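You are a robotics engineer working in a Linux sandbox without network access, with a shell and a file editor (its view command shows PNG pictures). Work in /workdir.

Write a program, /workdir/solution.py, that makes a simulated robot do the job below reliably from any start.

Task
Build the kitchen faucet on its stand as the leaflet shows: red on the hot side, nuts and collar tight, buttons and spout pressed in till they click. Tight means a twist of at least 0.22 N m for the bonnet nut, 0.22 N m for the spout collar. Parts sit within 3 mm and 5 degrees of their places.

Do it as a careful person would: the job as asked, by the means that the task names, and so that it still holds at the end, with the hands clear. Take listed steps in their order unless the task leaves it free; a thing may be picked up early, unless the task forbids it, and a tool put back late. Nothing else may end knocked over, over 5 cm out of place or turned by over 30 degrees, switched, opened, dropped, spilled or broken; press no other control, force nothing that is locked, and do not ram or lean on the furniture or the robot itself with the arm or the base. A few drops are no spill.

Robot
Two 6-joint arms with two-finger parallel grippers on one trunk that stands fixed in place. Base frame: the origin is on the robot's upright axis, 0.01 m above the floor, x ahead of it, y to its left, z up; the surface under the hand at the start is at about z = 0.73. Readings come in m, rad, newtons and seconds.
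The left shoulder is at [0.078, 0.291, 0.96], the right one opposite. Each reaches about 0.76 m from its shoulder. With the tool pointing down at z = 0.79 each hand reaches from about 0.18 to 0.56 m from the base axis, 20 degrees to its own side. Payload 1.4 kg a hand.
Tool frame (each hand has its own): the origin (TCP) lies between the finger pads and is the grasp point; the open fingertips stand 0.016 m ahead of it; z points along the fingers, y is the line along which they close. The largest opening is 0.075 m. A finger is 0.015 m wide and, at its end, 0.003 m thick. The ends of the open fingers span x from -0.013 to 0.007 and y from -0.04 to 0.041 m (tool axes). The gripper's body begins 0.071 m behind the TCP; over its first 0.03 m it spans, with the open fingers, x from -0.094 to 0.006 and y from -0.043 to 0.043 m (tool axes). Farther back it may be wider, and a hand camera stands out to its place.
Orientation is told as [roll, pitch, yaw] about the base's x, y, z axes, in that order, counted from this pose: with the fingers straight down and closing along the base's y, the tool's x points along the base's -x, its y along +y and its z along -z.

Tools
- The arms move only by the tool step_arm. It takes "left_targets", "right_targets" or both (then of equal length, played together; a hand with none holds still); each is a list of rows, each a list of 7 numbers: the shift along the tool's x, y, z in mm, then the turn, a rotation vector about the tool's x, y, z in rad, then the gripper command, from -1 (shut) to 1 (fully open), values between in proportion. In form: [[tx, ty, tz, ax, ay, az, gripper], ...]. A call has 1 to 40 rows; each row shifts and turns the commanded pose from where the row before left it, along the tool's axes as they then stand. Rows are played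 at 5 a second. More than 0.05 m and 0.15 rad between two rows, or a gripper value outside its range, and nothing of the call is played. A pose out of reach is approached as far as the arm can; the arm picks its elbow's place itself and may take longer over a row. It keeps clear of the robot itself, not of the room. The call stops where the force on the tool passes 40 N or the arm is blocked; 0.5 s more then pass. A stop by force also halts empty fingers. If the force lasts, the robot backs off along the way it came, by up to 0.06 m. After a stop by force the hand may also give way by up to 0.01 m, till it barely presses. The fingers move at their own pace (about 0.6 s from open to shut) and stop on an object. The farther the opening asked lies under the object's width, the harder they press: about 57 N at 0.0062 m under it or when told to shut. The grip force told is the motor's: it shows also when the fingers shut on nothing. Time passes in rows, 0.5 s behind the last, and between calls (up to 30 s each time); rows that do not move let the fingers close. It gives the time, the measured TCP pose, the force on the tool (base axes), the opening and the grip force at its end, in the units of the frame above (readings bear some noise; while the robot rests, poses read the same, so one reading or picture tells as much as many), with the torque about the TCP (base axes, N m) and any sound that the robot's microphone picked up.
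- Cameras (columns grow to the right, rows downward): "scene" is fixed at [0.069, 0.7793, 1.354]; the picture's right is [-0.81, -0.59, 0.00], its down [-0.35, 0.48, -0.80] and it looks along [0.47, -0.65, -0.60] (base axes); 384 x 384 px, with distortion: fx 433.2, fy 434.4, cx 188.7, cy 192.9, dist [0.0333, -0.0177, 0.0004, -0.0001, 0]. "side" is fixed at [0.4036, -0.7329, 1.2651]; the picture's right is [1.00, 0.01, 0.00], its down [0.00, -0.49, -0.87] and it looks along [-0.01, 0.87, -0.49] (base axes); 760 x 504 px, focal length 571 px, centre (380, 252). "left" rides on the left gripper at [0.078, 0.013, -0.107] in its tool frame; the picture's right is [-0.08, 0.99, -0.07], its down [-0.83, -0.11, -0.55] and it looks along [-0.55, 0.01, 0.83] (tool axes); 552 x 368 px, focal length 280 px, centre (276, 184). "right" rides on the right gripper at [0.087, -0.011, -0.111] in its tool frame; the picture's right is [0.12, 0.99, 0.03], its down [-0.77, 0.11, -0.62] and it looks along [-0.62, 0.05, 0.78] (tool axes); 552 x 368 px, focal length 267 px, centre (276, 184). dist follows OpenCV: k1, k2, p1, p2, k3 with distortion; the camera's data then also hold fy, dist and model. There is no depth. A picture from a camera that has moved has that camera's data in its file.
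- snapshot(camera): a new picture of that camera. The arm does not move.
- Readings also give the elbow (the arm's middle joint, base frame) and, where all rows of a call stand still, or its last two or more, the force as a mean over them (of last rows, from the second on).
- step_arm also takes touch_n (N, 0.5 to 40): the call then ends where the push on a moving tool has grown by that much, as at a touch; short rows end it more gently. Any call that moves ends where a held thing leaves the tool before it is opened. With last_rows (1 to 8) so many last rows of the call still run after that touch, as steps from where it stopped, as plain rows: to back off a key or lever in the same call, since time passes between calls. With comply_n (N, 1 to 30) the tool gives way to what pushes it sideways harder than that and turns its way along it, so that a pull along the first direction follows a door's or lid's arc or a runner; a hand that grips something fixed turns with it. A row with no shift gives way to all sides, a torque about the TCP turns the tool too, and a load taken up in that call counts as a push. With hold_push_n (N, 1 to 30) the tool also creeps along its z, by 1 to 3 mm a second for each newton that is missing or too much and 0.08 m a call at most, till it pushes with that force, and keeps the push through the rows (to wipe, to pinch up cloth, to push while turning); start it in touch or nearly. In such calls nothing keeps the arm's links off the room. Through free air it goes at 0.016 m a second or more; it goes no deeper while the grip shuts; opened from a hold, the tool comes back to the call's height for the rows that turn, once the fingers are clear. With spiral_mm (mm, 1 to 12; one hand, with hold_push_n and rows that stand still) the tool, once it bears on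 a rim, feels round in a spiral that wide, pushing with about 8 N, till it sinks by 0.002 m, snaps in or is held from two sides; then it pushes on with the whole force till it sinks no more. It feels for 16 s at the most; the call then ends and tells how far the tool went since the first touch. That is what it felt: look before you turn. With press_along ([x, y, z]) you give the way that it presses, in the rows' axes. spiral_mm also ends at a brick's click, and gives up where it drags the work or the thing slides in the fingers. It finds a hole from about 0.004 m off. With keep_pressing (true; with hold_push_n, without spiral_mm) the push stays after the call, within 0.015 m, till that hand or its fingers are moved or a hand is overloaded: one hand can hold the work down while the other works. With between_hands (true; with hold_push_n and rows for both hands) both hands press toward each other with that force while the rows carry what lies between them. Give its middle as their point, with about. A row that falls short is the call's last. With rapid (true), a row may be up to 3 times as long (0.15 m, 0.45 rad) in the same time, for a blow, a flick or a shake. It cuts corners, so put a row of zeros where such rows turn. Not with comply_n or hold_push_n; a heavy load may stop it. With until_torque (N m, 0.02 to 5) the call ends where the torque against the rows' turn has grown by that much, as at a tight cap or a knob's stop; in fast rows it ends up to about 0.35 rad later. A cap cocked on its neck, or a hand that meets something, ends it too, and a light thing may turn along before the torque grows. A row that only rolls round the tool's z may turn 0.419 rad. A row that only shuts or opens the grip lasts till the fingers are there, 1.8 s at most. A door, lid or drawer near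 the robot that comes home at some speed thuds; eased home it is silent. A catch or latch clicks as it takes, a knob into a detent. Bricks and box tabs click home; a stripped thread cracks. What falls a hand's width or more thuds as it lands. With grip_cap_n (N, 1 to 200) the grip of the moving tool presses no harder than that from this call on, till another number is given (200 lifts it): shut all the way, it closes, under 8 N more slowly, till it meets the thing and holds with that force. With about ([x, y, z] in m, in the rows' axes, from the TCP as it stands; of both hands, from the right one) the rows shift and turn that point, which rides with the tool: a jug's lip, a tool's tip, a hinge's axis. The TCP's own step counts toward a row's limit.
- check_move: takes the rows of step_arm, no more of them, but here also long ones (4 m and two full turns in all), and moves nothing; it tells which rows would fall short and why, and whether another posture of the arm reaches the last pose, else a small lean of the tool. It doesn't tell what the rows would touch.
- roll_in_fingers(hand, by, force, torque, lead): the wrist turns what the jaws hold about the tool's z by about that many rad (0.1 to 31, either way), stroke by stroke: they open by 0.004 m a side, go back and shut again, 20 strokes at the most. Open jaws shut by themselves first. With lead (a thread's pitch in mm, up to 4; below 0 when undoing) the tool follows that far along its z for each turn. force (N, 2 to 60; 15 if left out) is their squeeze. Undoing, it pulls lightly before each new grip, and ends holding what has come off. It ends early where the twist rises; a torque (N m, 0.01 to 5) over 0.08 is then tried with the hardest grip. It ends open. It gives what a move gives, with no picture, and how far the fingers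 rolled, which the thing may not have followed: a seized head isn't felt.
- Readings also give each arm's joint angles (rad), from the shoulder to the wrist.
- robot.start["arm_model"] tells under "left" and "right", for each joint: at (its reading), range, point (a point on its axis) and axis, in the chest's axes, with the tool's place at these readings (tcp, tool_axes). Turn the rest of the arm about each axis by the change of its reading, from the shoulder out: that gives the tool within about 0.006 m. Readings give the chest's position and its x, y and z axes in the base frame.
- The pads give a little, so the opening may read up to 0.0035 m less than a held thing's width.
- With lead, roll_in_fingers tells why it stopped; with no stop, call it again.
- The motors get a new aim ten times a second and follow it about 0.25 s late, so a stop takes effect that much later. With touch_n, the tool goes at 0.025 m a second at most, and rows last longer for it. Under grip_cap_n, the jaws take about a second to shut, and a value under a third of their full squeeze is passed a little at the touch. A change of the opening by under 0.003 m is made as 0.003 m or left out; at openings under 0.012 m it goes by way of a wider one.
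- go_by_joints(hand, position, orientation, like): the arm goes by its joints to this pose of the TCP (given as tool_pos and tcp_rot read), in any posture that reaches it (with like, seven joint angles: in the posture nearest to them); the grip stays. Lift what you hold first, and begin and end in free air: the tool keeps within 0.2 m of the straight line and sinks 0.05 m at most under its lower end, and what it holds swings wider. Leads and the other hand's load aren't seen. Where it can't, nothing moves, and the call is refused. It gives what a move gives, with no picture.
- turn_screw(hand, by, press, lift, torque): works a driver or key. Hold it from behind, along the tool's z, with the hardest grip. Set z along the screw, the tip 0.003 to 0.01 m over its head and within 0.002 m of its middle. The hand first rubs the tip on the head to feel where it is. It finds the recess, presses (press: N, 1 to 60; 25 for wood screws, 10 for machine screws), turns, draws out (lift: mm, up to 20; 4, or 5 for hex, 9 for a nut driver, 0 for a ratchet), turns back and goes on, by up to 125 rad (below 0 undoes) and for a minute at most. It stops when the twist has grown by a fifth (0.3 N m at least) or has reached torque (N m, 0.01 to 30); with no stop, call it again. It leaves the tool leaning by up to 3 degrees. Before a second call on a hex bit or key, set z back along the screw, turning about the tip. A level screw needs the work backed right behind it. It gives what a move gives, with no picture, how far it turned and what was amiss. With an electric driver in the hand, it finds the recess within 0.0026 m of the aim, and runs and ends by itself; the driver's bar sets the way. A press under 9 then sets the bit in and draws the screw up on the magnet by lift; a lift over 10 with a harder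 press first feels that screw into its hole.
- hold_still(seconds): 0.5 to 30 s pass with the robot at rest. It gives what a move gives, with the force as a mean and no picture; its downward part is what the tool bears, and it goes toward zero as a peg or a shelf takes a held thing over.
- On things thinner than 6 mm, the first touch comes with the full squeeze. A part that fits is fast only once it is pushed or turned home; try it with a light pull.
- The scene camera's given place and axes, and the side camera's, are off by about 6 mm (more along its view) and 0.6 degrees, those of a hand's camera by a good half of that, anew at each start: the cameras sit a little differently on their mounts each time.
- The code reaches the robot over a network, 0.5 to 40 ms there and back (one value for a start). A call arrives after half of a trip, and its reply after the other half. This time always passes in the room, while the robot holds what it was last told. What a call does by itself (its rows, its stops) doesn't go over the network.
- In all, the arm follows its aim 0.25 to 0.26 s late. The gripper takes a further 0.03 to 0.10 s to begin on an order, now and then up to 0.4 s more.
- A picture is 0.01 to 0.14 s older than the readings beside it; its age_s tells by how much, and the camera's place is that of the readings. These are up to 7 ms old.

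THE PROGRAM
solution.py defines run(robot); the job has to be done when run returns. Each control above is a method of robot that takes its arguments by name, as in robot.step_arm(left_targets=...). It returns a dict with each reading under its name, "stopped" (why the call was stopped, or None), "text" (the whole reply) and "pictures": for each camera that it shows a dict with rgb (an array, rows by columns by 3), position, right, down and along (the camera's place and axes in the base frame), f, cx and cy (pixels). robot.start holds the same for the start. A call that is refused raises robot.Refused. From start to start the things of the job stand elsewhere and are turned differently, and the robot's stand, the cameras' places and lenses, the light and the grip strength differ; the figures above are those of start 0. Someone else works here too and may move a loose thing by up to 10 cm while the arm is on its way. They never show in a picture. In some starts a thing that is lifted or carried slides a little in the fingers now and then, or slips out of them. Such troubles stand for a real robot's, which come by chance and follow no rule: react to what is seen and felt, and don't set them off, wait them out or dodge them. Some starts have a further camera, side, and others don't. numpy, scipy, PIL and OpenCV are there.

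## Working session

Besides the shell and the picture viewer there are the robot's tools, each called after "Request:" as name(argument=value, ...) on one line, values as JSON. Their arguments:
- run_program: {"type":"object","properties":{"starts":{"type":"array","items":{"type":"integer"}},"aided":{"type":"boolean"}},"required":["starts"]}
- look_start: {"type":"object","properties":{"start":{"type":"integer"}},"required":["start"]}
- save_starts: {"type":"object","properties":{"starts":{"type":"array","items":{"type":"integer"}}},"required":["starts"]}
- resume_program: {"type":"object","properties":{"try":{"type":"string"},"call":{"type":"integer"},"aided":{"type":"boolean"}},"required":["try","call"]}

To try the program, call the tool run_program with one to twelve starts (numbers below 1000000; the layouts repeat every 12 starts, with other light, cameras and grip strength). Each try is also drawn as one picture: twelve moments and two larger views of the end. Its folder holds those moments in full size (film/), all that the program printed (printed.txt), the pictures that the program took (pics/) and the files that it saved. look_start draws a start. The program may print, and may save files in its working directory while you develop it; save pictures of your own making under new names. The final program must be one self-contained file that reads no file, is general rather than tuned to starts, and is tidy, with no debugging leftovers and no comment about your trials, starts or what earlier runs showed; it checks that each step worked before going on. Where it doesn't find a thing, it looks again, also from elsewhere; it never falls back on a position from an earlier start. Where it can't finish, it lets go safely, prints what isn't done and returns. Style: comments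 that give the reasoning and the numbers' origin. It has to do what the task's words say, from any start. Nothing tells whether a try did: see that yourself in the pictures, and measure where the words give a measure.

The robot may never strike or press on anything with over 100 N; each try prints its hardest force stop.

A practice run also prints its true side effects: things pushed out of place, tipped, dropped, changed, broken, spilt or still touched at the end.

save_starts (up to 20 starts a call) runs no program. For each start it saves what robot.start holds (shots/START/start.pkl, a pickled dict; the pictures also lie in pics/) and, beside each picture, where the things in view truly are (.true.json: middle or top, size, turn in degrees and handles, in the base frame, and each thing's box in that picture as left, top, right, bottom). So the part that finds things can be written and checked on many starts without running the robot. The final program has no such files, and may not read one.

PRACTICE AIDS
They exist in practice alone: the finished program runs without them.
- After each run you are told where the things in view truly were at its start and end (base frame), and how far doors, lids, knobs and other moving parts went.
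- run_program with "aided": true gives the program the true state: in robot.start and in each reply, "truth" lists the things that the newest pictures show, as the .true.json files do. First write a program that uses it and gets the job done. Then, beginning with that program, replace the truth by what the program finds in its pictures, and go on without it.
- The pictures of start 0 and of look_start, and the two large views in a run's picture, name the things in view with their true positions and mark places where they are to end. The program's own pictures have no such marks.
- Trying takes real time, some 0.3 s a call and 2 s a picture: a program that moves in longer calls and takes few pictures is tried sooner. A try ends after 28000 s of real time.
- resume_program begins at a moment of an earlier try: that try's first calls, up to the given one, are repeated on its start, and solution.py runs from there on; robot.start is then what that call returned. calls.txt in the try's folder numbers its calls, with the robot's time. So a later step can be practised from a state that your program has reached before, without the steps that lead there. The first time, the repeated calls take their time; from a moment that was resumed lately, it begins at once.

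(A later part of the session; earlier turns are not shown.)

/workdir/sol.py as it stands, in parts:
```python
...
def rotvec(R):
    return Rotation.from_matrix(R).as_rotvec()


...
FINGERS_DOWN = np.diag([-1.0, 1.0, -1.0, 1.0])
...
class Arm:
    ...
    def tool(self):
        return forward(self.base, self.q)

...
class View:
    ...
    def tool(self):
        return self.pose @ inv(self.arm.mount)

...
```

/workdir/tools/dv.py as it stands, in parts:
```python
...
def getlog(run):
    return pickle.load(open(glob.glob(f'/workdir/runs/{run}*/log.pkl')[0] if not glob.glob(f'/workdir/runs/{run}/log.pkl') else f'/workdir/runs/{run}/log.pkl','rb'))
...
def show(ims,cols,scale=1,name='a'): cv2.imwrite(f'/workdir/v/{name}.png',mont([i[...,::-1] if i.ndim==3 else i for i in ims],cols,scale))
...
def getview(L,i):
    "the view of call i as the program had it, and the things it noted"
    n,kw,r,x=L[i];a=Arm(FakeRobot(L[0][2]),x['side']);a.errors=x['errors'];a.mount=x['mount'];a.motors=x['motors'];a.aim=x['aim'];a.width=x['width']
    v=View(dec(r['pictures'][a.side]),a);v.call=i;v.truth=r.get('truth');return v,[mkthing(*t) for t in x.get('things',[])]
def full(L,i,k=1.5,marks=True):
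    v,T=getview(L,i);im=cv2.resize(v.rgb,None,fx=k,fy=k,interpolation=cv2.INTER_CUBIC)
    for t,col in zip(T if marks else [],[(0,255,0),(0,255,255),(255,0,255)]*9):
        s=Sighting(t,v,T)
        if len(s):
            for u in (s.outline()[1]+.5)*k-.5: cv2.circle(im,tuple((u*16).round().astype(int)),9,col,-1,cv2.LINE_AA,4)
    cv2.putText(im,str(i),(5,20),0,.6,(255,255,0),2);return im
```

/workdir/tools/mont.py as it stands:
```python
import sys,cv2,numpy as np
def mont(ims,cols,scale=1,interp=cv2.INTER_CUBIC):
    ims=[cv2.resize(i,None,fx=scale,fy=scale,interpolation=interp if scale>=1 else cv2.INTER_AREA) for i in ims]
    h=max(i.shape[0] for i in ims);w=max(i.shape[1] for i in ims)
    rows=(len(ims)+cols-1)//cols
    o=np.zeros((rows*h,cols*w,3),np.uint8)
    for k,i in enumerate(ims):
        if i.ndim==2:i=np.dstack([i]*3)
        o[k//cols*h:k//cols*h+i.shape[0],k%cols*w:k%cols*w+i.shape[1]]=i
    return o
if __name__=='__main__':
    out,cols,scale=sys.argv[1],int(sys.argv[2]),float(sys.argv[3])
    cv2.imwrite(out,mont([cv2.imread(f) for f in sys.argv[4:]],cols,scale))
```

```bash
cd /workdir && cat src/70_plan.py src/75_move.py src/80_hand.py
```

```text
# ---------------------------------------------------------------------------------------------
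# Choosing grips and ways
# ---------------------------------------------------------------------------------------------

@cache
def hand_skin(arm, width):
    """Points on the fingers (opened by so many mm), the gripper, the wrist and the camera,
    which is a cube of 21 mm on a stick."""
    wrist = Shape().turned([(32, -100), (32, -200)], x=-44).solids[0].points
    cube = apply(arm.mount, np.array(list(product((-12, 12), repeat=3))) * MM)
    spacings = np.r_[np.repeat([3, 8, 14, 16], 2), 20, 12] * MM
    return np.vstack([skin_of(*each) for each in zip(hand_solids(width * MM) + [wrist, cube], spacings)]
                     + [np.linspace(arm.mount[:3, 3], arm.mount[:3, 3] * UP, 8)])


class Grip:
    """The tool's pose in a part's frame (given in mm and degrees) and the part's width there.

    The hand tilts about the line along which it closes, which leaves the pads upright and
    lengthens the reach. The fingertips' lowest edge comes to lie at the given height."""

    def __init__(self, part, width, height, yaw, tilt, x=0.0, y=0.0, cost=0.0):
        self.tilt, self.width = np.radians(tilt), width * MM * part.size
        self.tool = spin(2, np.radians(yaw)) @ spin(1, -self.tilt) @ FINGERS_DOWN
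        tip = apply(self.tool, np.array([(1.5, 0, 16), (6.6, 0, 16), (-3.5, 0, 16)]) * MM)
        if part.kind == "spout":  # taken high over the table, so with the pads' middle
            tip = 0.3 * tip[:1]
        self.tool[:3, 3] = np.array([x, y, height]) * MM * part.size - [*tip[0, :2], tip[:, 2].min()]
        self.cost = cost


def grips_for(part):
    tilts, yaws = range(-10, 60, 5), range(0, 360, 15)
    if part.kind == "plate":  # off its middle, its weight twists the grip
        return [Grip(part, 58, 1, 90, tilt, y=y, cost=(y / 40) ** 2)
                for tilt in range(-20, 50, 5) for y in range(-110, 111, 10)]
    if part.kind == "cartridge":  # by the neck, which stays out of the valve body
        return [Grip(part, 14.4, 29, yaw, tilt) for tilt in tilts for yaw in yaws[:12]]
    if part.kind == "lever":  # by the hub, with no finger on the handle
        return [Grip(part, 38, 1.5, yaw, tilt) for tilt in tilts for yaw in yaws
                if abs(yaw % 180 - 90) > 40]
    if part.kind == "spout":
        return [Grip(part, 19.4, z, yaw, tilt, cost=0.5) for z in (65, 85, 105)
                for tilt in range(10, 91, 10) for yaw in yaws] + \
               [Grip(part, 19.4, 113 + 55 * np.sin(a), yaw, tilt, x=55 * np.cos(a) - 55, cost=a)
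                for a in (0.1, 0.4, 0.7) for tilt in range(-20, 70, 5) for yaw in (0, 180)]
    width, heights = {"nut": (38.2, [3, 7]), "collar": (42.8, [4, 9]), "button": (21.8, [1]),
                      "bell": (49.5, [10, 18])}[part.kind]
    # At a tilt of 15 degrees the wrist stands right over the part and can turn it far.
    return [Grip(part, width, z, 0, tilt, cost=0.3 * k + (part.kind in THREADED) * (tilt / 15 - 1) ** 2)
            for tilt in tilts for k, z in enumerate(heights)]


def alike(part):
    """The turns about its axis that leave a part as it is."""
    return spin(2, np.arange(0, 2 * np.pi - 0.01, PERIODS.get(part.kind, np.pi / 12)))


def lifted(T, height):
    return pose(UP * height) @ T


def strain(arm, tools):
    """A cost of tool poses that grows toward the joints' ends, and is endless beyond."""
    q = inverse(arm.base, tools)
    slack = arm.slack(q)
    cost = (np.maximum(0.25 - slack, 0) / 0.2) ** 2 + 0.1 * q[..., 5] ** 2 + 0.5 * q[..., 4] ** 2
    cost += (np.maximum(0.8 - bend_of(q), 0) / 0.2) ** 2  # a stretched arm moves coarsely
    return np.where(slack > 0.04, cost, np.inf)


def best_turn(scene, arm, part, at, grip, rise):
    """Of the tool poses that have a part at a pose in a grip: (cost, tool, opening) of the best.

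    The hand must be able to rise from there, and should have room with its fingers open."""
    tools = at @ alike(part) @ grip.tool
    costs = np.maximum(strain(arm, tools), strain(arm, lifted(tools, rise)))
    best, there = (np.inf, None, None), part.at(at)
    for k in np.argsort(costs):
        for spare, cost in ((20, 0), (12, 0.5), (7, 1.5)):
            if costs[k] + cost >= best[0]:
                break
            opening = min(round(grip.width / MM + spare), 75)
            skin = hand_skin(arm, opening)
            points = apply(tools[k], skin)
            back = points[skin[:, 2] < -0.045]
            room = min(scene.clearance(points, part), there.distance(back).min() + 3 * MM,
                       back[:, 2].min() - scene.table)
            if room > -1 * MM and there.distance(points).min() > 2 * MM:
                cost += costs[k] + (max(8 * MM - room, 0) / (3 * MM)) ** 2
                best = min(best, (cost, tools[k], opening * MM), key=lambda each: each[0])
    return best


def plan_carry(scene, part, start, goal, rise, fine=True, arms=None):
    """The best way to take a part at one pose and have it at another in the same grip, as
    (cost, arm, grip). For fine work the camera has to look steeply down."""
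    best = (np.inf, None, None)
    for grip in sorted(grips_for(part), key=lambda grip: grip.cost + abs(grip.tilt)):
        for arm in arms or scene.arms:
            cost = grip.cost + (grip.tilt / (0.4 if fine and part.kind != "spout" else 1.0)) ** 4
            for at, up in ((goal, rise), (start, DRAW_OUT.get(part.kind, 0.02))):
                if cost < best[0]:
                    cost += best_turn(scene, arm, part, at, grip, up)[0]
            best = min(best, (cost, arm, grip), key=lambda each: each[0])
    return best


THREADED = ("nut", "collar")
DRAW_OUT = {"spout": 0.045}  # m straight up that free it from its block



# ---------------------------------------------------------------------------------------------
# Moving through free air, and looking
# ---------------------------------------------------------------------------------------------

FOREARM = np.array(list(product(np.linspace(0, 275, 7), (-35, 35), (0, 90)))) * MM
BERTH = 0.028  # m that a travelling arm keeps from things, since it trails and cuts corners


def thinned(points, spacing):
    return points[np.unique((points / spacing).round(), axis=0, return_index=True)[1]]


def room_along(scene, arm, path):
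    """The clearance of the arm and its load at each posture."""
    hand = thinned(hand_skin(arm, round(max(arm.width, (arm.grip + 1) * OPENING / 2) / MM)), 0.015)
    if arm.load:
        hand = np.r_[hand, apply(arm.hold, thinned(arm.load.shape.skin, 0.01) * arm.load.size)]
    frames = chain(arm.base, path)
    points = np.concatenate([skin @ F[:, :3, :3].transpose(0, 2, 1) + F[:, None, :3, 3]
                             for F, skin in ((frames[2], FOREARM), (frames[6], hand))], axis=1)
    return np.minimum(scene.clearance(points), points[..., 2].min(axis=1) - scene.table)


def raised(arm, q, height):
    """A posture with the hand that much higher: straight up as far as the arm can, and on
    from there with the shoulder."""
    heights = np.linspace(height, 0, 9)
    above = inverse(arm.base, np.array([lifted(forward(arm.base, q), h) for h in heights]))
    k = np.argmax(np.r_[arm.slack(above[:-1]) > 0.04, True])
    return above[k] + np.eye(6)[1] * (height - heights[k]) / jacobian(arm.base, above[k])[2, 1]


def travel(scene, arm, goal):
    """Goes to a posture by the shortest way that keeps clear, rising or drawing in on it."""
    for other in scene.arms:
        if other is not arm and goal is not arm.parking and norm(other.q - other.parking) > 0.2:
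            travel(scene, other, other.parking)
    if not arm.aim_known:
        arm.fix_aim()
    ends = arm.q, goal
    stops = []
    for q in ends:
        drawn_in = np.r_[q[0], arm.parking[1:4], q[4:]]
        stops += [q] + [raised(arm, q, h) for h in (0.03, 0.07, 0.12, 0.2)] + [drawn_in]
        stops += [(stops[-3] + drawn_in) / 2, drawn_in - [0, 0.1, 0.45, -0.4, 0, 0]]
    last = len(stops) // 2

    @cache
    def leg(a, b):
        count = int(3 * arm.rows(np.linspace(stops[a], stops[b], 4)).sum()) + 2
        return np.linspace(stops[a], stops[b], count)[1:] if a != b else np.zeros((0, 6))

    @cache
    def spare(a, b):
        """Close to its ends a way need only gain clearance."""
        if a == b:
            return 0.0
        tips = forward(arm.base, leg(a, b))[:, :3, 3]
        need = np.min([room - 2 * MM + 0.15 * np.maximum(norm(tips - tip) - 0.04, 0)
                       for room, tip in zip(end_rooms, end_tips)], axis=0)
        return min((room_along(scene, arm, leg(a, b)) - np.minimum(need, BERTH)).min(),
                   arm.slack(leg(a, b)).min(), 0.0)

    end_rooms = room_along(scene, arm, np.array(ends))
    end_tips = forward(arm.base, np.array(ends))[:, :3, 3]
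    ways = [((0, a), (a, b), (b, last)) for a in range(last) for b in range(last, len(stops))]
    ways.sort(key=lambda way: sum(len(leg(a, b)) + 6 * (a != b) for a, b in way))
    for short in (0, 4 * MM, 10 * MM):
        for way in ways:
            if all(spare(*way[k]) >= -short for k in (0, 2, 1)):
                dbg('   travel', arm.side, way, short, end_rooms * 1000)
                return arm.follow(*[leg(a, b) for a, b in way if a != b])
    raise Trouble(f"there is no clear way for the {arm.side} arm")


def viewpoints(scene, spot, count, distance=0.22):
    """(arm, posture) pairs from which empty hands see a spot, from different sides."""
    found = []
    sides, slopes, rolls, stretches = (v.ravel() for v in np.meshgrid(
        np.arange(12) * np.pi / 6, np.radians([15, 30, 45]), np.arange(16) * np.pi / 8, (1, 1.4)))
    # The spot is put 13 degrees above the picture's middle, away from the fingers.
    cameras = spin(2, sides) @ spin(1, slopes + np.pi) @ spin(2, rolls)
    cameras[:, :3, 3] = spot - cameras[:, :3, 2] * distance * stretches[:, None]
    eyes, cameras = cameras[:, :3, 3], cameras @ spin(0, -0.23)
    hidden = {tuple(eye): any(t.hides(spot[None], eye, 5 * MM)[0] for t in scene.things
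                              if t.distance(spot[None])[0] > 8 * MM)
              for eye in np.unique(eyes, axis=0)}
    arms = [arm for arm in scene.arms if not arm.load]
    postures = np.array([inverse(arm.base, cameras @ inv(arm.mount)) for arm in arms])
    costs = np.array([strain(arm, cameras @ inv(arm.mount)) for arm in arms]) \
        + 2 * stretches + 4 * (slopes - 0.45) ** 2 + [5 * hidden[tuple(eye)] for eye in eyes]
    while len(found) < count and np.isfinite(costs.min()):
        a, k = np.unravel_index(costs.argmin(), costs.shape)
        costs[a, k] = np.inf
        if room_along(scene, arms[a], postures[a, k:k + 1])[0] > BERTH:
            found.append((arms[a], postures[a, k]))
            costs += 6 * np.exp(-(norm(unit(eyes - spot) - unit(eyes[k] - spot)) / 0.4) ** 2)
            costs[a] -= 0.5
    return sorted(found, key=lambda each: (each[0].side, each[1][5]))


def look_at(scene, spot, count=4, distance=0.22):
    views = []
    for arm, posture in viewpoints(scene, spot, count, distance):
        travel(scene, arm, posture)
        if arm.width > 0.02:
            arm.set_grip(4 * MM)
        views.append(arm.look())
    return views


# Tool poses for the first sweep, as (reach, height, tilt, yaw, roll): above all that stands on
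# the table, and as unlike each other as can be, which is what calibration needs.
SWEEP = [(0.29, 0.96, -0.15, 0.0, 0.2), (0.43, 1.0, 0.3, 1.3, 0.0), (0.33, 0.98, 0.25, -0.3, -0.25),
         (0.43, 1.0, 0.2, -1.3, 0.1), (0.29, 0.96, -0.1, 0.5, -0.1), (0.45, 1.0, 0.3, 0.0, 0.15)]


def sweep(arms):
    """Each hand in turn takes pictures all over its side of the table."""
    def go(arm, q):
        arm.follow(np.linspace(arm.q, q, 12)[1:])

    views = []
    for arm in arms:
        arm.fix_aim()
    go(arms[0], arms[0].parking)
    for arm in arms[::-1]:
        own = []
        for k, bearing in enumerate(np.linspace(-0.75, 1.7, 15) * np.sign(arm.parking[0])):
            reach, height, tilt, yaw, roll = SWEEP[k % len(SWEEP)]
            arm.set_grip(OPENING if k < 3 else 4 * MM, wait=False)  # shut fingers hide less
            go(arm, inverse(arm.base, pose(arm.foot * [1, 1, 0], UP * bearing)
                            @ pose([reach, 0, height], [0, -tilt, 0]) @ spin(0, roll)
                            @ spin(2, yaw) @ FINGERS_DOWN))
            own.append(arm.look())
        go(arm, arm.parking)
        find_mount(arm, own[:3])
        views += own
    for view in views:
        view.place_camera()
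    return views


# ---------------------------------------------------------------------------------------------
# Taking parts and fitting them
# ---------------------------------------------------------------------------------------------

def gauge(sideways, height, lean, yaw):
    """Takes a miss (shift, turn) to shares of the mm and degrees that are allowed."""
    return inv(np.sqrt(spread(sideways, height, lean, yaw)))


def within(gauge, miss):
    return np.abs(gauge @ miss).max() < 1


def steer(arm, point, miss, gauge):
    """Nudges those joints that promise to leave least of a miss at a point; each joint that
    moves adds its scatter."""
    J, miss, options = gauge @ jacobian(arm.base, arm.q, point), gauge @ miss, []
    for used in list(product((0, 1), repeat=6))[1:]:
        A = J * used
        change = np.linalg.solve(A.T @ A + np.eye(6) / 0.1 ** 2, A.T @ miss)
        scatter = norm(A.T) * (0.7 * SCATTER + 0.1 * np.abs(change))
        options.append((norm(np.r_[A @ change - miss, scatter]), change))
    arm.nudge(min(options, key=lambda option: option[0])[1])


def settle(arm, goal, gauge, tries=8):
    """Corrects by the readings until the tool is at a pose."""
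    for _ in range(tries):
        miss = gap(arm.tool, goal)
        if within(gauge, miss):
            break
        steer(arm, goal[:3, 3], miss, gauge)


def slipping(tool, part, shift, turn):
    """The covariance of a held part's pose: between the pads it can only slide and swivel
    (by so many mm and degrees), or roll about its own axis."""
    x, y, z = tool[:3, :3].T
    modes = np.array([np.r_[x * shift * MM, 0, 0, 0], np.r_[z * shift * MM, 0, 0, 0],
                      carried(part.place - tool[:3, 3]) @ np.r_[0, 0, 0, y * np.radians(turn)],
                      np.r_[0, 0, 0, part.pose[:3, 2] * np.radians(1 + turn)]])
    return modes.T @ modes + spread(0.4, 0.4, 0.3, 0.3)


def sight_loose(scene, arm, part, doubt):
    """Looks at a part on the table and puts it where it is seen."""
    view, seen = arm.look(), part.at(pose(part.place, UP * yaw_of(part.pose)))
    others = [thing for thing in scene.things if thing is not part]
    merit = fit(seen, [view], spread(doubt, 1.2, 0.2, doubt), others)
    dbg('  loose', part, f'{merit:.2f}', gap(part.pose, seen.pose) * 1000); note(view, seen)
    if merit < 0.75 * LEAST_MERIT[part.kind]:
        raise Trouble(f"the {part} is not where it was")
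    part.pose = seen.pose


def sight_held(arm, view, others):
    """Finds the held part in a view, where it was in the fingers or where it has slid to."""
    part = arm.load
    part.pose = view.tool @ arm.hold
    slid = part.at(part.pose)
    merit = fit(part, [view], slipping(view.tool, part, 0.7, 0.4), others)
    merit_slid = fit(slid, [view], slipping(view.tool, slid, 3, 4), others)
    if merit_slid > merit + 0.06:
        dbg('  SLID', f'{merit:.2f} {merit_slid:.2f}', gap(part.pose, slid.pose) * 1000)
        merit, part.pose, arm.hold = merit_slid, slid.pose, inv(view.tool) @ slid.pose
    return merit


def take(scene, arm, part, grip):
    """Picks a part up from the table."""
    rise = DRAW_OUT.get(part.kind, 0.02)
    tool, opening = best_turn(scene, arm, part, part.pose, grip, rise)[1:]
    planned = inv(grip.tool)
    part.pose = tool @ planned
    arm.set_grip(opening, wait=False)
    travel(scene, arm, raised(arm, inverse(arm.base, tool), 0.045))
    sight_loose(scene, arm, part, 4)
    arm.follow(arm.line(lifted(part.pose @ inv(planned), 0.02)))
    settle(arm, lifted(part.pose @ inv(planned), 0.02), gauge(2.5, 10, 2, 2))
    arm.follow(arm.line(lifted(part.pose @ inv(planned), 3 * MM)))
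    for _ in range(4):
        settle(arm, part.pose @ inv(planned), gauge(1.5, 1.5, 1.5, 1.5))
        sight_loose(scene, arm, part, 2)
        miss = gap(arm.tool, part.pose @ inv(planned))
        dbg('  pick miss', miss * 1000)
        if within(gauge(2, 2, 2, 4), miss):
            break
    hold = inv(arm.tool) @ part.pose
    arm.set_grip(0)
    dbg('  width', arm.width, grip.width)
    if not -5 * MM < arm.width - grip.width < 5 * MM:
        raise Trouble(f"the fingers shut to {arm.width / MM:.0f} mm on the {part}")
    # The pads centre the part and set it square to themselves.
    arm.load, arm.hold = part, moved(planned, gap(planned, hold) * [1, 0, 1, 0, 1, 0])
    scene.things.remove(part)
    arm.follow(arm.line(lifted(arm.tool, rise)), pace=0.3)
    view = arm.look()
    part.pose = view.tool @ arm.hold
    merit = fit(part, [view], slipping(view.tool, part, 1.2, 0.7))
    dbg('  held', f'{merit:.2f}', gap(arm.hold, inv(view.tool) @ part.pose) * 1000); note(view, part)
    arm.hold = inv(view.tool) @ part.pose


def let_go(scene, arm, rise=0.04):
    """Opens the fingers and draws them up and away."""
    arm.load = None
    arm.relax()
    arm.set_grip(arm.width + 0.02)
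    arm.follow(np.array([raised(arm, arm.q, h) for h in np.linspace(0, rise, 5)[1:]]), pace=0.5)


class Fitting:
    """Brings the held part to its seat on the stand, by sight: one picture shows both."""

    def __init__(self, scene, arm, seat):
        self.scene, self.arm, self.seat = scene, arm, seat
        self.part, self.stand = arm.load, scene.stand.at(scene.stand.pose)
        self.mm = MM * scene.size
        self.farther, self.doubt = 0.0, 2.0  # mm that the part is farther off than it looks

    def goal(self, height):
        """The part's pose so many mm above its seat, in the nearest of its equal turns."""
        T = self.stand.pose @ self.seat @ pose(UP * height * self.mm)
        turn, period = yaw_of(inv(T) @ self.part.pose), PERIODS.get(self.part.kind)
        return T @ spin(2, turn - wrap(turn, period) if period else turn)

    @property
    def height(self):
        return (inv(self.goal(0)) @ self.part.pose)[2, 3] / self.mm

    def look(self):
        view = self.arm.look()
        merit = sight_held(self.arm, view, [self.stand])
        self.stand.pose = self.scene.stand.pose
        stand_merit = fit(self.stand, [view], spread(1.5, 0.8, 0.2, 0.2), [self.part])
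        note(view, self.part, self.stand)
        self.sight = unit(self.part.place - view.eye)
        self.part.pose = moved(self.part.pose, self.sight * self.farther * MM)
        self.hold = inv(view.tool) @ self.part.pose
        dbg(f'  look {merit:.2f} {stand_merit:.2f} h {self.height:.1f}', gap(self.part.pose, self.goal(self.height))[:2] * 1000, (gap(self.part.pose, self.goal(self.height))[3:] * 1000).astype(int))

    def move(self, height, **options):
        self.arm.follow(self.arm.line(self.goal(height) @ inv(self.hold)), **options)

    def arc(self):
        """The part's shift and turn as the shoulder alone lifts it, and the shoulder's turn,
        per metre of height."""
        way = jacobian(self.arm.base, self.arm.q, self.part.place)[:, 1]
        return way / way[2], np.eye(6)[1] / way[2]

    def aim(self, mouth, play=0.45):
        """Holds the part where the shoulder alone will lower it onto the mouth."""
        for _ in range(12):
            arc = self.arc()[0]
            miss = gap(self.part.pose, self.goal(mouth)) + arc * 4.5 * MM
            allowed = gauge(play, 2.5, 1.2, 0.3 if self.part.kind == "plate" else 2) \
                @ (np.eye(6) - np.outer(arc * [1, 1, 0, 1, 1, 1], np.eye(6)[2]))
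            dbg('   aim', allowed @ miss)
            if within(allowed, miss):
                return
            if not within(gauge(7, 7, 3, 3), miss):
                self.move(mouth + 5)
            else:
                steer(self.arm, self.part.place, miss, allowed)
            self.look()

    def dip(self, height):
        """Lowers the part toward a height with the shoulder alone."""
        arm, turn = self.arm, self.arc()[1] * (height - self.height) * self.mm
        rest = arm.rest(arm.motors) + arm.kicks.mean(axis=0)
        arm.play([rest + t * turn + lead * np.sign(turn) for t in np.linspace(0.2, 1, 5)
                  for lead in (BREAKAWAY, FRICTION / 2)])
        self.look()

    def enter(self, mouth, depth=9, play=0.45):
        """Gets the part past a mouth. Each time it comes to rest on the edge, its height is
        known, and with that the one thing a picture tells badly: how far off it is."""
        for _ in range(6):
            self.aim(mouth, play)
            self.dip(mouth - depth)
            dbg('DIP', mouth, round(self.height - mouth, 1), round(self.farther, 1), truth(self.part))
            if self.height < mouth - 3.5:
                return
            gain = self.doubt ** 2 * self.sight[2] / ((self.doubt * self.sight[2]) ** 2 + 0.5 ** 2)
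            self.farther += gain * np.clip(mouth - self.height, -3, 3)
            self.doubt *= np.sqrt(1 - gain * self.sight[2])
        raise Trouble(f"the {self.part} does not go on")

    def press(self, force, rows=6):
        arm = self.arm
        rest, lead = arm.rest(arm.motors), arm.effort(arm.q, -UP * force, self.part.place)
        arm.play([rest + lead * t for t in np.linspace(0, 1, rows + 1)[1:]])
```

```bash
cd /workdir && cat dev/m3.py dev/rec.py tools/build.sh tools/resume.sh tools/d.sh tools/dv.py tools/moves.py tools/ed.py
```

```text
def survey(robot):
    arms=[Arm(robot,'left'),Arm(robot,'right')]
    V=sweep(arms);S=Scene(arms,V)
    S.stand,=S.find([('stand',None)],V);S.adjust(seek=(4,2))
    S.find([(k,None) for k in('plate','strip','block')],V);S.adjust()
    S.find([(k,None) for k in('nut','nut','bell','bell','lever','lever','collar','spout')]+[(k,c) for k in('cartridge','button') for c in HUES],V);S.adjust();S.add_tall_things()
    dbg(len(S.things),S.size,S.table,S.stand.place*1000)
    return S
STEPS=(('plate',None,0,41.5,[29.5]),('cartridge','red',1,47,[24]),('cartridge','blue',-1,47,[24]),('nut',None,1,55,[28,16]),('nut',None,-1,55,[28,16]),('collar',None,0,55,[16]),
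 ('bell',None,1,53.5,[15]),('bell',None,-1,53.5,[15]),('lever',None,1,87,[12]),('lever',None,-1,87,[12]),('button','red',1,102.5,[5]),('button','blue',-1,102.5,[5]),('spout',None,0,52,[29,19]))
RISE=dict(nut=65,bell=66,lever=33)
def strokes(S,F,part):
    arm=F.arm;axis=F.goal(0);arm.load=None;local=inv(F.hold);h=F.height;axis=axis@spin(2,yaw_of(inv(axis)@F.part.pose))
    for k in range(8):
        arm.relax();arm.set_grip(arm.width+.012)
        a=np.arange(-60,61)*.1;tools=axis@pose(UP*h*F.mm)@spin(2,a)@local;q=inverse(arm.base,tools);ok=arm.slack(q)>.15
        now=60+np.argmin(norm(rotvec((inv(tools[29:92])@arm.tool)[:,:3,:3])))-31;lab=ndimage.label(ok)[0];now=min(np.flatnonzero(ok),key=lambda i:abs(i-now));span=np.flatnonzero(lab==lab[now])
        arm.follow(q[now:span[-1]+1]);settle(arm,tools[span[-1]],gauge(1.5,2,1.5,5))
        arm.grip=-1;arm.play([arm.aim],grip_cap_n=15);arm.look();t0=truth(part)
        _p=arm.play;arm.play=lambda aims:_p(aims[:-1]);arm.follow(q[span[::-1]],lead=arm.effort(arm.q,-UP*3)*[1,1,1,0,0,0]);del arm.play
        lag=arm.aim-arm.motors;arm.look();dbg('STROKE',len(span)*.1,lag*1000,round(arm.width,4),arm.reply[arm.side+'_ft_torque'],t0,truth(part))
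        if abs(lag[5])>.03:break
        h=max(h-1,0)
    arm.relax();arm.play([arm.aim]*4,grip_cap_n=200)
    for tq in TORQUES:
        m=arm.motors.copy();arm.play([m+t*arm.effort(arm.q,np.r_[0,0,0,0,0,-tq]) for t in(.3,.6,1,1,1)]);arm.look();dbg('TORQUE',tq,(arm.motors-m)*1000,arm.reply[arm.side+'_ft_torque'],truth(part))
TORQUES=(.4,.5,.6)
def main(robot):
    if 'BLOB' in globals(): S,more=restore(robot,BLOB)
    else: S,more=survey(robot),dict(n=0)
    S.fixtures[0]=Shape().box(-150,153,-448,448,827,923).solids[0]
    for n,(kind,colour,y,seat,mouths) in list(enumerate(STEPS))[more['n']:]:
        keep(S,n=n)
        T=pose(np.array([0,y*PITCH,seat])*MM*S.size,UP*y*np.pi/2*(kind=='lever'));rise=RISE.get(kind,mouths[0]+15)*MM
        c,arm,grip,part=min([(*plan_carry(S,t,t.pose,S.stand.pose@T,rise),t) for t in S.things if (t.kind,t.colour)==(kind,colour)],key=lambda e:e[0]);dbg('PART',part,round(c,1),arm.side,round(np.degrees(grip.tilt)))
        take(S,arm,part,grip)
        tool=best_turn(S,arm,part,S.stand.pose@T,grip,rise)[1]
        travel(S,arm,inverse(arm.base,lifted(tool@inv(grip.tool)@inv(arm.hold),rise)))
        F=Fitting(S,arm,T);F.look()
        if kind in RISE: settle(arm,F.goal(RISE[kind]-5)@inv(F.hold),gauge(1.2,5,1.5,2));F.look()
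        for m in mouths:
            if kind=='button':F.aim(m);F.dip(m-7)
            else:F.enter(m)
        if kind in('plate','bell'):F.move(-2,pace=.3)
        for f in ((8,15,22,30,40) if kind in('button','spout','cartridge','lever') else (8,)):
            F.press(f);F.look();dbg('PRESS',f,round(F.height,1),truth(part),arm.force)
        if kind in THREADED:strokes(S,F,part)
        let_go(S,arm);S.stand.shape=S.stand.shape.joined(part.shape,pose(T[:3,3]/S.size,rotvec(T[:3,:3])));arm.look();dbg('END',truth(part))

# ---- development only
import pickle, time, traceback, base64, zlib
np.set_printoptions(precision=1,suppress=True,linewidth=200)
LOG=[];_T0=time.time();_F=[];STATES={}
def dbg(*a):
    if not _F: _F.append(open('dbg.txt','w'))
    print(' '.join(' '.join(map(str,(len(LOG)-1,)+a)).split()).replace('[ ','['),file=_F[0],flush=True)
def note(view,*things):
    LOG[view.call][3].setdefault('things',[]).extend((t.kind,t.pose.copy(),t.size,t.colour,list(getattr(t.shape,'added',[]))) for t in things)
class Rec:
    def __init__(s,r): s._r=r;s.start=r.start;s.Refused=r.Refused;s._add('start',{},r.start)
    def _add(s,n,kw,r):
        d=dict(r);d['pictures']={c:{**p,'rgb':cv2.imencode('.png',p['rgb'])[1].tobytes()} for c,p in r.get('pictures',{}).items()}
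        LOG.append([n,kw,d,{}])
        ex=[l for l in r['text'].split('\n') if not l.startswith(('time','left_','right_','chest','left joints','right joints','taken','stops so far'))]
        if ex: dbg('   >>',n,ex)
    def __getattr__(s,n):
        def f(**kw):
            r=getattr(s._r,n)(**kw);s._add(n,kw,r);return r
        return f
_look=Arm.look;_play=Arm.play
def _look2(self,*a,**k):
    v=_look(self,*a,**k);LOG[-1][3].update(side=self.side,q=v.q.copy(),errors=self.errors.copy(),mount=self.mount.copy(),width=v.width,aim=self.aim.copy(),motors=self.motors.copy(),pose=v.pose.copy());v.call=len(LOG)-1;return v
def _play2(self,aims,**k):
    m=self.motors.copy()
    try: _play(self,aims,**k)
    finally: LOG[-1][3].update(side=self.side,before=m,aims=np.array(aims),after=self.motors.copy(),load=self.load and self.load.kind,by=traceback.extract_stack()[-2].name)
Arm.look=_look2;Arm.play=_play2
def truth(part):
    "truth of the same kind nearest to the part: xy mm, foot over table, yaw, tilt"
    table=min(t['foot_top_z'][0] for e in LOG for t in e[2].get('truth') or [{'foot_top_z':[9]}])
    for e in LOG[::-1]:
        if e[0]=='snapshot':
            c=[t for t in e[2].get('truth') or [] if t['name'].endswith(part.kind)]
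            if not c:return None
            t=min(c,key=lambda t:norm(t['centre']-part.place));return 'T',round(t['centre'][0]*1000),round(t['centre'][1]*1000),round((t['foot_top_z'][0]-table)*1000),t['yaw'],t['tilt']
def keep(scene,**more):
    "state for a resumed try"
    tt=lambda t:(t.kind,t.pose,t.size,t.colour,list(getattr(t.shape,'added',[])))
    STATES[len(LOG)-1]=pickle.dumps(dict(arms=[{**{k:getattr(a,k) for k in('errors','mount','hold','grip','aim')},'load':a.load and tt(a.load)} for a in scene.arms],things=[tt(t) for t in scene.things],fixtures=[f.points for f in scene.fixtures],plain={k:v for k,v in vars(scene).items() if np.isscalar(v)},more=more))
    dbg('STATE',more)
def mkthing(k,P,size,c,added):
    t=Thing(k,P,size,c)
    for kk,T in added:t.shape=t.shape.joined(SHAPES[kk],T)
    return t
_joined=Shape.joined
def _joined2(self,o,T):
    b=_joined(self,o,T);b.added=list(getattr(self,'added',[]))+[([k for k in SHAPES if SHAPES[k] is o][0],T)];return b
Shape.joined=_joined2
def restore(robot,blob):
    d=pickle.loads(blob);arms=[Arm(robot,h) for h in('left','right')]
    for a,s in zip(arms,d['arms']):
        vars(a).update(s);a.load=a.load and mkthing(*a.load)
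    S=Scene.__new__(Scene);vars(S).update(d['plain']);S.arms=arms;S.views=[];S.things=[mkthing(*t) for t in d['things']];S.stand=S.things[0];S.fixtures=[Solid(p) for p in d['fixtures']]
    return S,d['more']
def run(robot):
    import threading,_thread
    dog=threading.Timer(3600,_thread.interrupt_main);dog.daemon=True;dog.start()
    try: main(Rec(robot))
    except BaseException: dbg(traceback.format_exc());print(traceback.format_exc()[-80:])
    finally: dog.cancel();dbg('real s',round(time.time()-_T0));pickle.dump(LOG,open('log.pkl','wb'));pickle.dump(STATES,open('states.pkl','wb'))
cd /workdir; cat src/*.py > sol.py
if [ -n "$1" ]; then cat sol.py dev/rec.py "$@" > solution.py; else cp sol.py solution.py; fi
python3 -m py_compile solution.py
# tools/resume.sh RUN CALL main.py : builds solution.py with that state embedded
cd /workdir; python3 -c "
import pickle,base64
print('BLOB=base64.b64decode(%r)'%base64.b64encode(pickle.load(open('runs/$1/states.pkl','rb'))[$2]))" > /tmp/blob.py; tools/build.sh $3 /tmp/blob.py
cd /workdir; for r in "$@"; do echo "== $r"; grep -v " aim \| look \|travel\|loose\|pick miss\|held\|width" runs/$r/dbg.txt | sed "s/Traceback.*\(File.*File.*\)/TB \1/; s/[~^]//g; s/('T', /(/g" | cut -c1-260; done
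import sys,pickle,glob;sys.path[:0]=['/workdir','/workdir/tools']
from sol import *
import sol
from mont import mont
np.set_printoptions(precision=1,suppress=True,linewidth=200)
def getlog(run):
    return pickle.load(open(glob.glob(f'/workdir/runs/{run}*/log.pkl')[0] if not glob.glob(f'/workdir/runs/{run}/log.pkl') else f'/workdir/runs/{run}/log.pkl','rb'))
def dec(p): return {**p,'rgb':cv2.imdecode(np.frombuffer(p['rgb'],np.uint8),1)}
def show(ims,cols,scale=1,name='a'): cv2.imwrite(f'/workdir/v/{name}.png',mont([i[...,::-1] if i.ndim==3 else i for i in ims],cols,scale))
sol.dbg=print
class FakeRobot:
    def __init__(s,st): s.start=st
def loadviews(run,raw=True):
    "views with uncalibrated poses (raw) or as the program had them"
    L=getlog(run);rb=FakeRobot(L[0][2]);arms={h:Arm(rb,h) for h in('left','right')};V=[]
    for i,(n,kw,r,x) in enumerate(L):
        if 'time' in r:
            for a in arms.values(): a.read(r)
        if 'cp' in x:
            T=np.eye(4);T[:3,:3]=x['cR'];T[:3,3]=x['cp'];arms[x['h']].aim=inverse(arms[x['h']].base,T)
        if n=='snapshot' and kw['camera'] in arms:
            a=arms[kw['camera']]
            if 'aim' in x: a.aim=x['aim']
            if not raw: a.offset=x['offset'];a.mount=x['mount']
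            v=View(dec(r['pictures'][a.side]),a);v.call=i;v.x=x;v.truth=r.get('truth');V.append(v)
    return L,list(arms.values()),V
def overlay(v,things,half=None,out=300,others=(),centre=None):
    S=[Sighting(t,v,list(others)+list(things)) for t in things]
    P=[s.outline()[1] for s in S]
    c=centre if centre is not None else ((P[0].min(0)+P[0].max(0))/2 if len(P[0]) else v.project(things[0].place))
    if half is None: half=np.ptp(P[0],axis=0).max()/2+8 if len(P[0]) else 50
    k=out/(2*half);M=np.array([[k,0,out/2-k*c[0]],[0,k,out/2-k*c[1]]])
    im=cv2.warpAffine(v.rgb,M,(out,out),flags=cv2.INTER_CUBIC)
    for p,col in zip(P,[(0,255,0),(0,255,255),(255,0,255)]*20):
        for u in p@M[:,:2].T+M[:,2]: cv2.circle(im,tuple((u*16).round().astype(int)),10,col,-1,cv2.LINE_AA,4)
    return np.ascontiguousarray(im[::-1,::-1])
import warnings;warnings.filterwarnings('ignore',message='.*slice.*')
def ortho(T,z,xr,yr,k,W):
    x,y=np.meshgrid(np.arange(-xr,xr,1/k),np.arange(-yr,yr,1/k),indexing='ij');P=apply(T,np.stack([-x,-y,z+0*x],-1)*MM);a=[];
    for v in W:
        p=v.project(P).astype(np.float32);im=cv2.remap(v.rgb,p,None,1).astype(np.float32);im[cv2.remap(v.free,p,None,0)==0]=np.nan;a.append(im)
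    im=np.nan_to_num(np.nanmean(a,0)).astype(np.uint8);im[::10*k,::4]=255;im[::4,::10*k]=255;return im
def groups(pairs,reach=1.2,minn=15):
    "pairs: list of Sighting; per edge group the sideways(out)/up correction in mm"
    sh=pairs[0].thing.shape;gid=np.repeat(np.arange(len(sh.groups)),sh.groups);rows=[]
    for s in pairs:
        if not len(s):continue
        t,v=s.thing,s.view;w,p,n=s.outline();e=sh.edges[s.index]
        d=np.where(e[:,6:]!=0,unit(s.points-e[:,:3]),unit(np.cross(e[:,3:6],UP)))@t.pose[:3,:3].T
        rows.append((s,p,n,gid[s.index],np.c_[((v.project(w+d*MM)-p)*n).sum(1),((v.project(w+t.pose[:3,2]*MM)-p)*n).sum(1)]))
    X=np.zeros((len(sh.groups),2));G=np.concatenate([r[3] for r in rows]);J=np.vstack([r[4] for r in rows])
    for it in range(6):
        o,m=map(np.concatenate,zip(*[s.peaks(p+n*(j*X[g]).sum(1)[:,None],n,reach if it<3 else .9) for s,p,n,g,j in rows]))
        for g in set(G):
            k=G==g;A=J[k]*m[k,None];X[g]+=np.linalg.solve(A.T@A+np.eye(2)*.3,A.T@(o[k]*m[k]))
    for g in sorted(set(G)):
        e=sh.edges[gid==g];c=e[:,:3].mean(0)/MM;k=G==g
        if k.sum()>=minn: print(f"  {t.kind} g{g} c=({c[0]:.1f},{c[1]:.1f},{c[2]:.1f})",f"sil {e[0,6]/MM:.1f}" if e[0,6] else ('line' if abs(e[0,3:6]@e[len(e)//3,3:6])>.999 else f"r={norm(e[:,:3]/MM-c).mean():.1f}"),f"n={k.sum()} m={m[k].mean():.2f} out {X[g,0]:+.1f} up {X[g,1]:+.1f}")
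def truethings(T,size=None):
    "truth list -> Things"
    out=[]
    if size is None: size=[t['size'][0]/.2615 for t in T if 'plate' in t['name']][0]
    for t in T:
        k=t['name'].split()[-1];c=np.array(t['centre']);a=np.radians(t['yaw'])
        if k in('leaflet','carton'):continue
        c[2]=t['foot_top_z'][0]
        if k in('plate','cartridge','spout'):a+=np.pi/2
        P=pose(c,[0,0,a])
        if k=='lever':P=P@pose([-.0255*size,0,0])
        if k=='spout':P=P@pose([.0535*size,0,0])
        out.append(Thing(k,P,size,{'hot':'red','cold':'blue'}.get(t['name'].split()[0])));out[-1].tilt=t['tilt']
    return out
def mkthing(k,P,size,c,added):
    t=Thing(k,P,size,c)
    for kk,T in added:t.shape=t.shape.joined(SHAPES[kk],T)
    return t
def getview(L,i):
    "the view of call i as the program had it, and the things it noted"
    n,kw,r,x=L[i];a=Arm(FakeRobot(L[0][2]),x['side']);a.errors=x['errors'];a.mount=x['mount'];a.motors=x['motors'];a.aim=x['aim'];a.width=x['width']
    v=View(dec(r['pictures'][a.side]),a);v.call=i;v.truth=r.get('truth');return v,[mkthing(*t) for t in x.get('things',[])]
def full(L,i,k=1.5,marks=True):
    v,T=getview(L,i);im=cv2.resize(v.rgb,None,fx=k,fy=k,interpolation=cv2.INTER_CUBIC)
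    for t,col in zip(T if marks else [],[(0,255,0),(0,255,255),(255,0,255)]*9):
        s=Sighting(t,v,T)
        if len(s):
            for u in (s.outline()[1]+.5)*k-.5: cv2.circle(im,tuple((u*16).round().astype(int)),9,col,-1,cv2.LINE_AA,4)
    cv2.putText(im,str(i),(5,20),0,.6,(255,255,0),2);return im
from dv import *
L=getlog(sys.argv[1]);a,b=map(int,sys.argv[2:4])
I=lambda v:' '.join(str((v*1000).round().astype(int)).split()).replace('[ ','[')
for i,(n,kw,d,x) in enumerate(L):
    if 'aims' in x and a<=i<=b:
        g=x['aims'][-1];print(i,x['by'][:3],f"b{bend_of(g):.2f}",I(g-x['before']),I(x['after']-x['before']),I(x['aims'][0]-g) if x['by']=='nudge' else '')
def sub(f,*pairs):
    s=open(f).read()
    for a,b in zip(pairs[::2],pairs[1::2]):
        assert s.count(a)==1,(f,a,s.count(a))
        s=s.replace(a,b)
    open(f,'w').write(s)
def between(f,a,b,new):
    "replace from a up to (not including) b; b None = to the end"
    s=open(f).read();assert s.count(a)==1,(f,a,s.count(a));i=s.index(a);j=len(s) if b is None else s.index(b,i+1)
    open(f,'w').write(s[:i]+new+s[j:])
```

```bash
cd /workdir && tools/d.sh 016_start0 | tail -40; cat runs/016_start0/calls.txt | tail -30 | cut -c1-150
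```

```text
== 016_start0
0 STATE {'n': 3}
0 PART nut 0.5 left 10
24 DIP 28 -7.9 0.0 (461, 242, 73, 110.0, 2)
36 DIP 16 3.7 0.0 (465, 242, 74, 110.0, 1)
38 DIP 16 0.9 3.5 (465, 242, 73, 110.0, 2)
64 DIP 16 -6.6 4.0 (463, 242, 66, 111.0, 2)
66 PRESS 8 6.3 (463, 243, 64, 111.0, 0) [0.2 0.5 4. ]
75 STROKE 3.9000000000000004 [-2.1 -7.8 23.2 9.2 4.2 -18.1] 0.0382 [0.01, -0.01, 0.07] (463, 243, 64, 111.0, 0) (463, 243, 63, -108.0, 0)
85 STROKE 3.9000000000000004 [-1.2 -10.3 22.9 10. 2.2 -19.1] 0.0374 [-0.03, -0.1, 0.08] (463, 243, 63, -108.0, 0) (463, 243, 62, 35.0, 0)
96 STROKE 3.9000000000000004 [-1.1 -9.8 19.6 11.8 5.2 -14.1] 0.0376 [-0.05, -0.15, 0.09] (463, 243, 62, 35.0, 0) (463, 243, 61, -176.0, 0)
107 STROKE 3.9000000000000004 [-1.2 -8.3 19.4 13.5 5.2 -18.1] 0.0374 [-0.01, -0.1, 0.05] (463, 243, 61, -176.0, 0) (463, 243, 60, -25.0, 0)
117 STROKE 3.9000000000000004 [-1.2 -8.9 16. 17.3 4.2 -16. ] 0.0376 [-0.04, 0.03, 0.09] (463, 243, 60, -25.0, 0) (463, 243, 59, 125.0, 0)
126 real s 414
279 476.5 s step_arm
280 477.4 s step_arm
281 485.9 s step_arm
282 489.3 s step_arm
283 491.0 s step_arm
284 492.7 s step_arm
285 494.2 s step_arm
286 494.2 s snapshot
287 502.7 s step_arm
288 505.8 s step_arm
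289 505.8 s snapshot
290 506.5 s step_arm
291 507.4 s step_arm
292 515.9 s step_arm
293 519.2 s step_arm
294 520.9 s step_arm
295 522.4 s step_arm
296 522.4 s snapshot
297 531.0 s step_arm
298 534.0 s step_arm
299 534.0 s snapshot
300 534.8 s step_arm
301 535.7 s step_arm
302 544.2 s step_arm
303 547.5 s step_arm
304 549.2 s step_arm
305 550.9 s step_arm
306 552.4 s step_arm
307 552.4 s snapshot
308 559.2 s step_arm
```

View /workdir/start0/pics/000_scene.png

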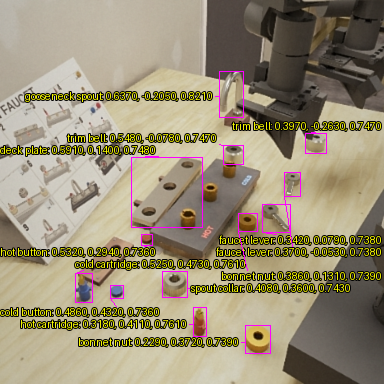

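```bash
cd /workdir && cat > /tmp/a.py <<'E'
from dv import *
L=getlog('016_start0')
I=[i for i,e in enumerate(L) if e[0]=='snapshot' and i>60]
print(I)
ims=[]
for i in I:
    v,T=getview(L,i);print(i,v.tool[:3,3]*1000,np.degrees(rotvec(v.tool[:3,:3]@FINGERS_DOWN[:3,:3])),v.q*57.3)
for i in [66,73,75,104,107,114,117,125]:
    if i in I: ims.append(np.ascontiguousarray(full(L,i,1.5,False)[100:480,230:620]))
show(ims,4)
print(L[-1][2]['text'])
E
./py /tmp/a.py
```

```text
[62, 64, 66, 72, 75, 82, 85, 93, 96, 104, 107, 114, 117, 125]
62 [469.7 242.8 840.4] [-0.9 -8.5 -6.3] [ -7.5  38.8  -4.6 -42.1  -0.3   1.2]
64 [468.7 243.2 829.4] [-0.7 -7.6 -6.3] [ -7.5  40.4  -4.6 -42.7  -0.2   1.2]
66 [469.9 243.  826.9] [-0.8 -7.9 -6.3] [ -7.5  40.5  -4.2 -43.6  -0.3   1.2]
72 [472.6 238.2 826.8] [  7.8  -5.6 103. ] [ -5.7  38.6  -1.1 -33.7   7.7 109.2]
75 [473.  247.1 825.8] [  -9.5   -4.7 -114.5] [  -9.6   39.3   -2.1  -33.2   -8.4 -105.4]
82 [472.3 237.3 825. ] [  7.9  -5.9 102.4] [ -6.   38.8  -1.  -34.    8.  108.8]
85 [472.6 246.9 823.7] [  -9.5   -4.5 -114.5] [  -9.6   39.6   -2.   -33.4   -8.3 -105.4]
93 [472.2 238.6 823. ] [  8.   -5.9 102.7] [ -5.8  38.9  -0.7 -34.4   8.  108.9]
96 [472.1 246.3 822. ] [  -9.7   -4.6 -114.8] [  -9.6   39.6   -1.7  -33.7   -8.5 -105.7]
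104 [472.6 238.2 823.2] [  7.8  -5.8 102.7] [ -5.8  38.9  -0.7 -34.5   7.9 108.9]
107 [472.5 246.3 821.6] [  -9.6   -4.7 -114.6] [  -9.6   39.6   -1.6  -34.    -8.5 -105.4]
114 [471.3 237.3 820.6] [  8.4  -5.6 102.3] [ -6.   39.5  -1.  -34.2   8.  108.7]
117 [472.4 246.5 819.6] [  -9.5   -4.7 -114.7] [  -9.6   39.8   -1.3  -34.5   -8.4 -105.6]
125 [471.8 236.9 820.7] [  8.1  -5.5 101.5] [ -5.9  39.4  -1.  -34.4   7.8 107.9]
time: 559.2
left_tool_pos: [0.4456, 0.2647, 0.8147]
left_tcp_rot: [-0.065, -0.049, -0.899]
left_wrist_force: [0.4, 0.6, -0.3]
left_ft_torque: [-0.03, 0.01, 0.01]
left_width: 0.0165
left_finger_force: 0.6
left_joint angles: [0.134, 0.705, 0.0, 1.532, 0.913, 1.491, -0.764]
left_elbow: [0.2488, 0.274, 1.1611]
right_tool_pos: [0.2198, -0.5034, 1.041]
right_tcp_rot: [-0.005, -0.156, -0.906]
right_wrist_force: [-0.8, -0.1, -0.4]
right_ft_torque: [0.0, -0.02, -0.02]
right_width: 0.0046
right_finger_force: 0.0
right_joint angles: [-0.901, 0.0, 0.0, 1.566, 1.419, 1.578, 0.005]
right_elbow: [0.0731, -0.3161, 1.224]
left joints allow a turn about the tool's z of: [1.222, -2.967]
chest position: [0.0001, -0.0001, 0.96]
chest axes: [[1.0, 0.0, 0.0], [0.0, 1.0, 0.0], [0.0, 0.0, 1.0]]
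stopped in row 30 (left hand): the held thing left the tool; the commanded pose is now the measured one
```

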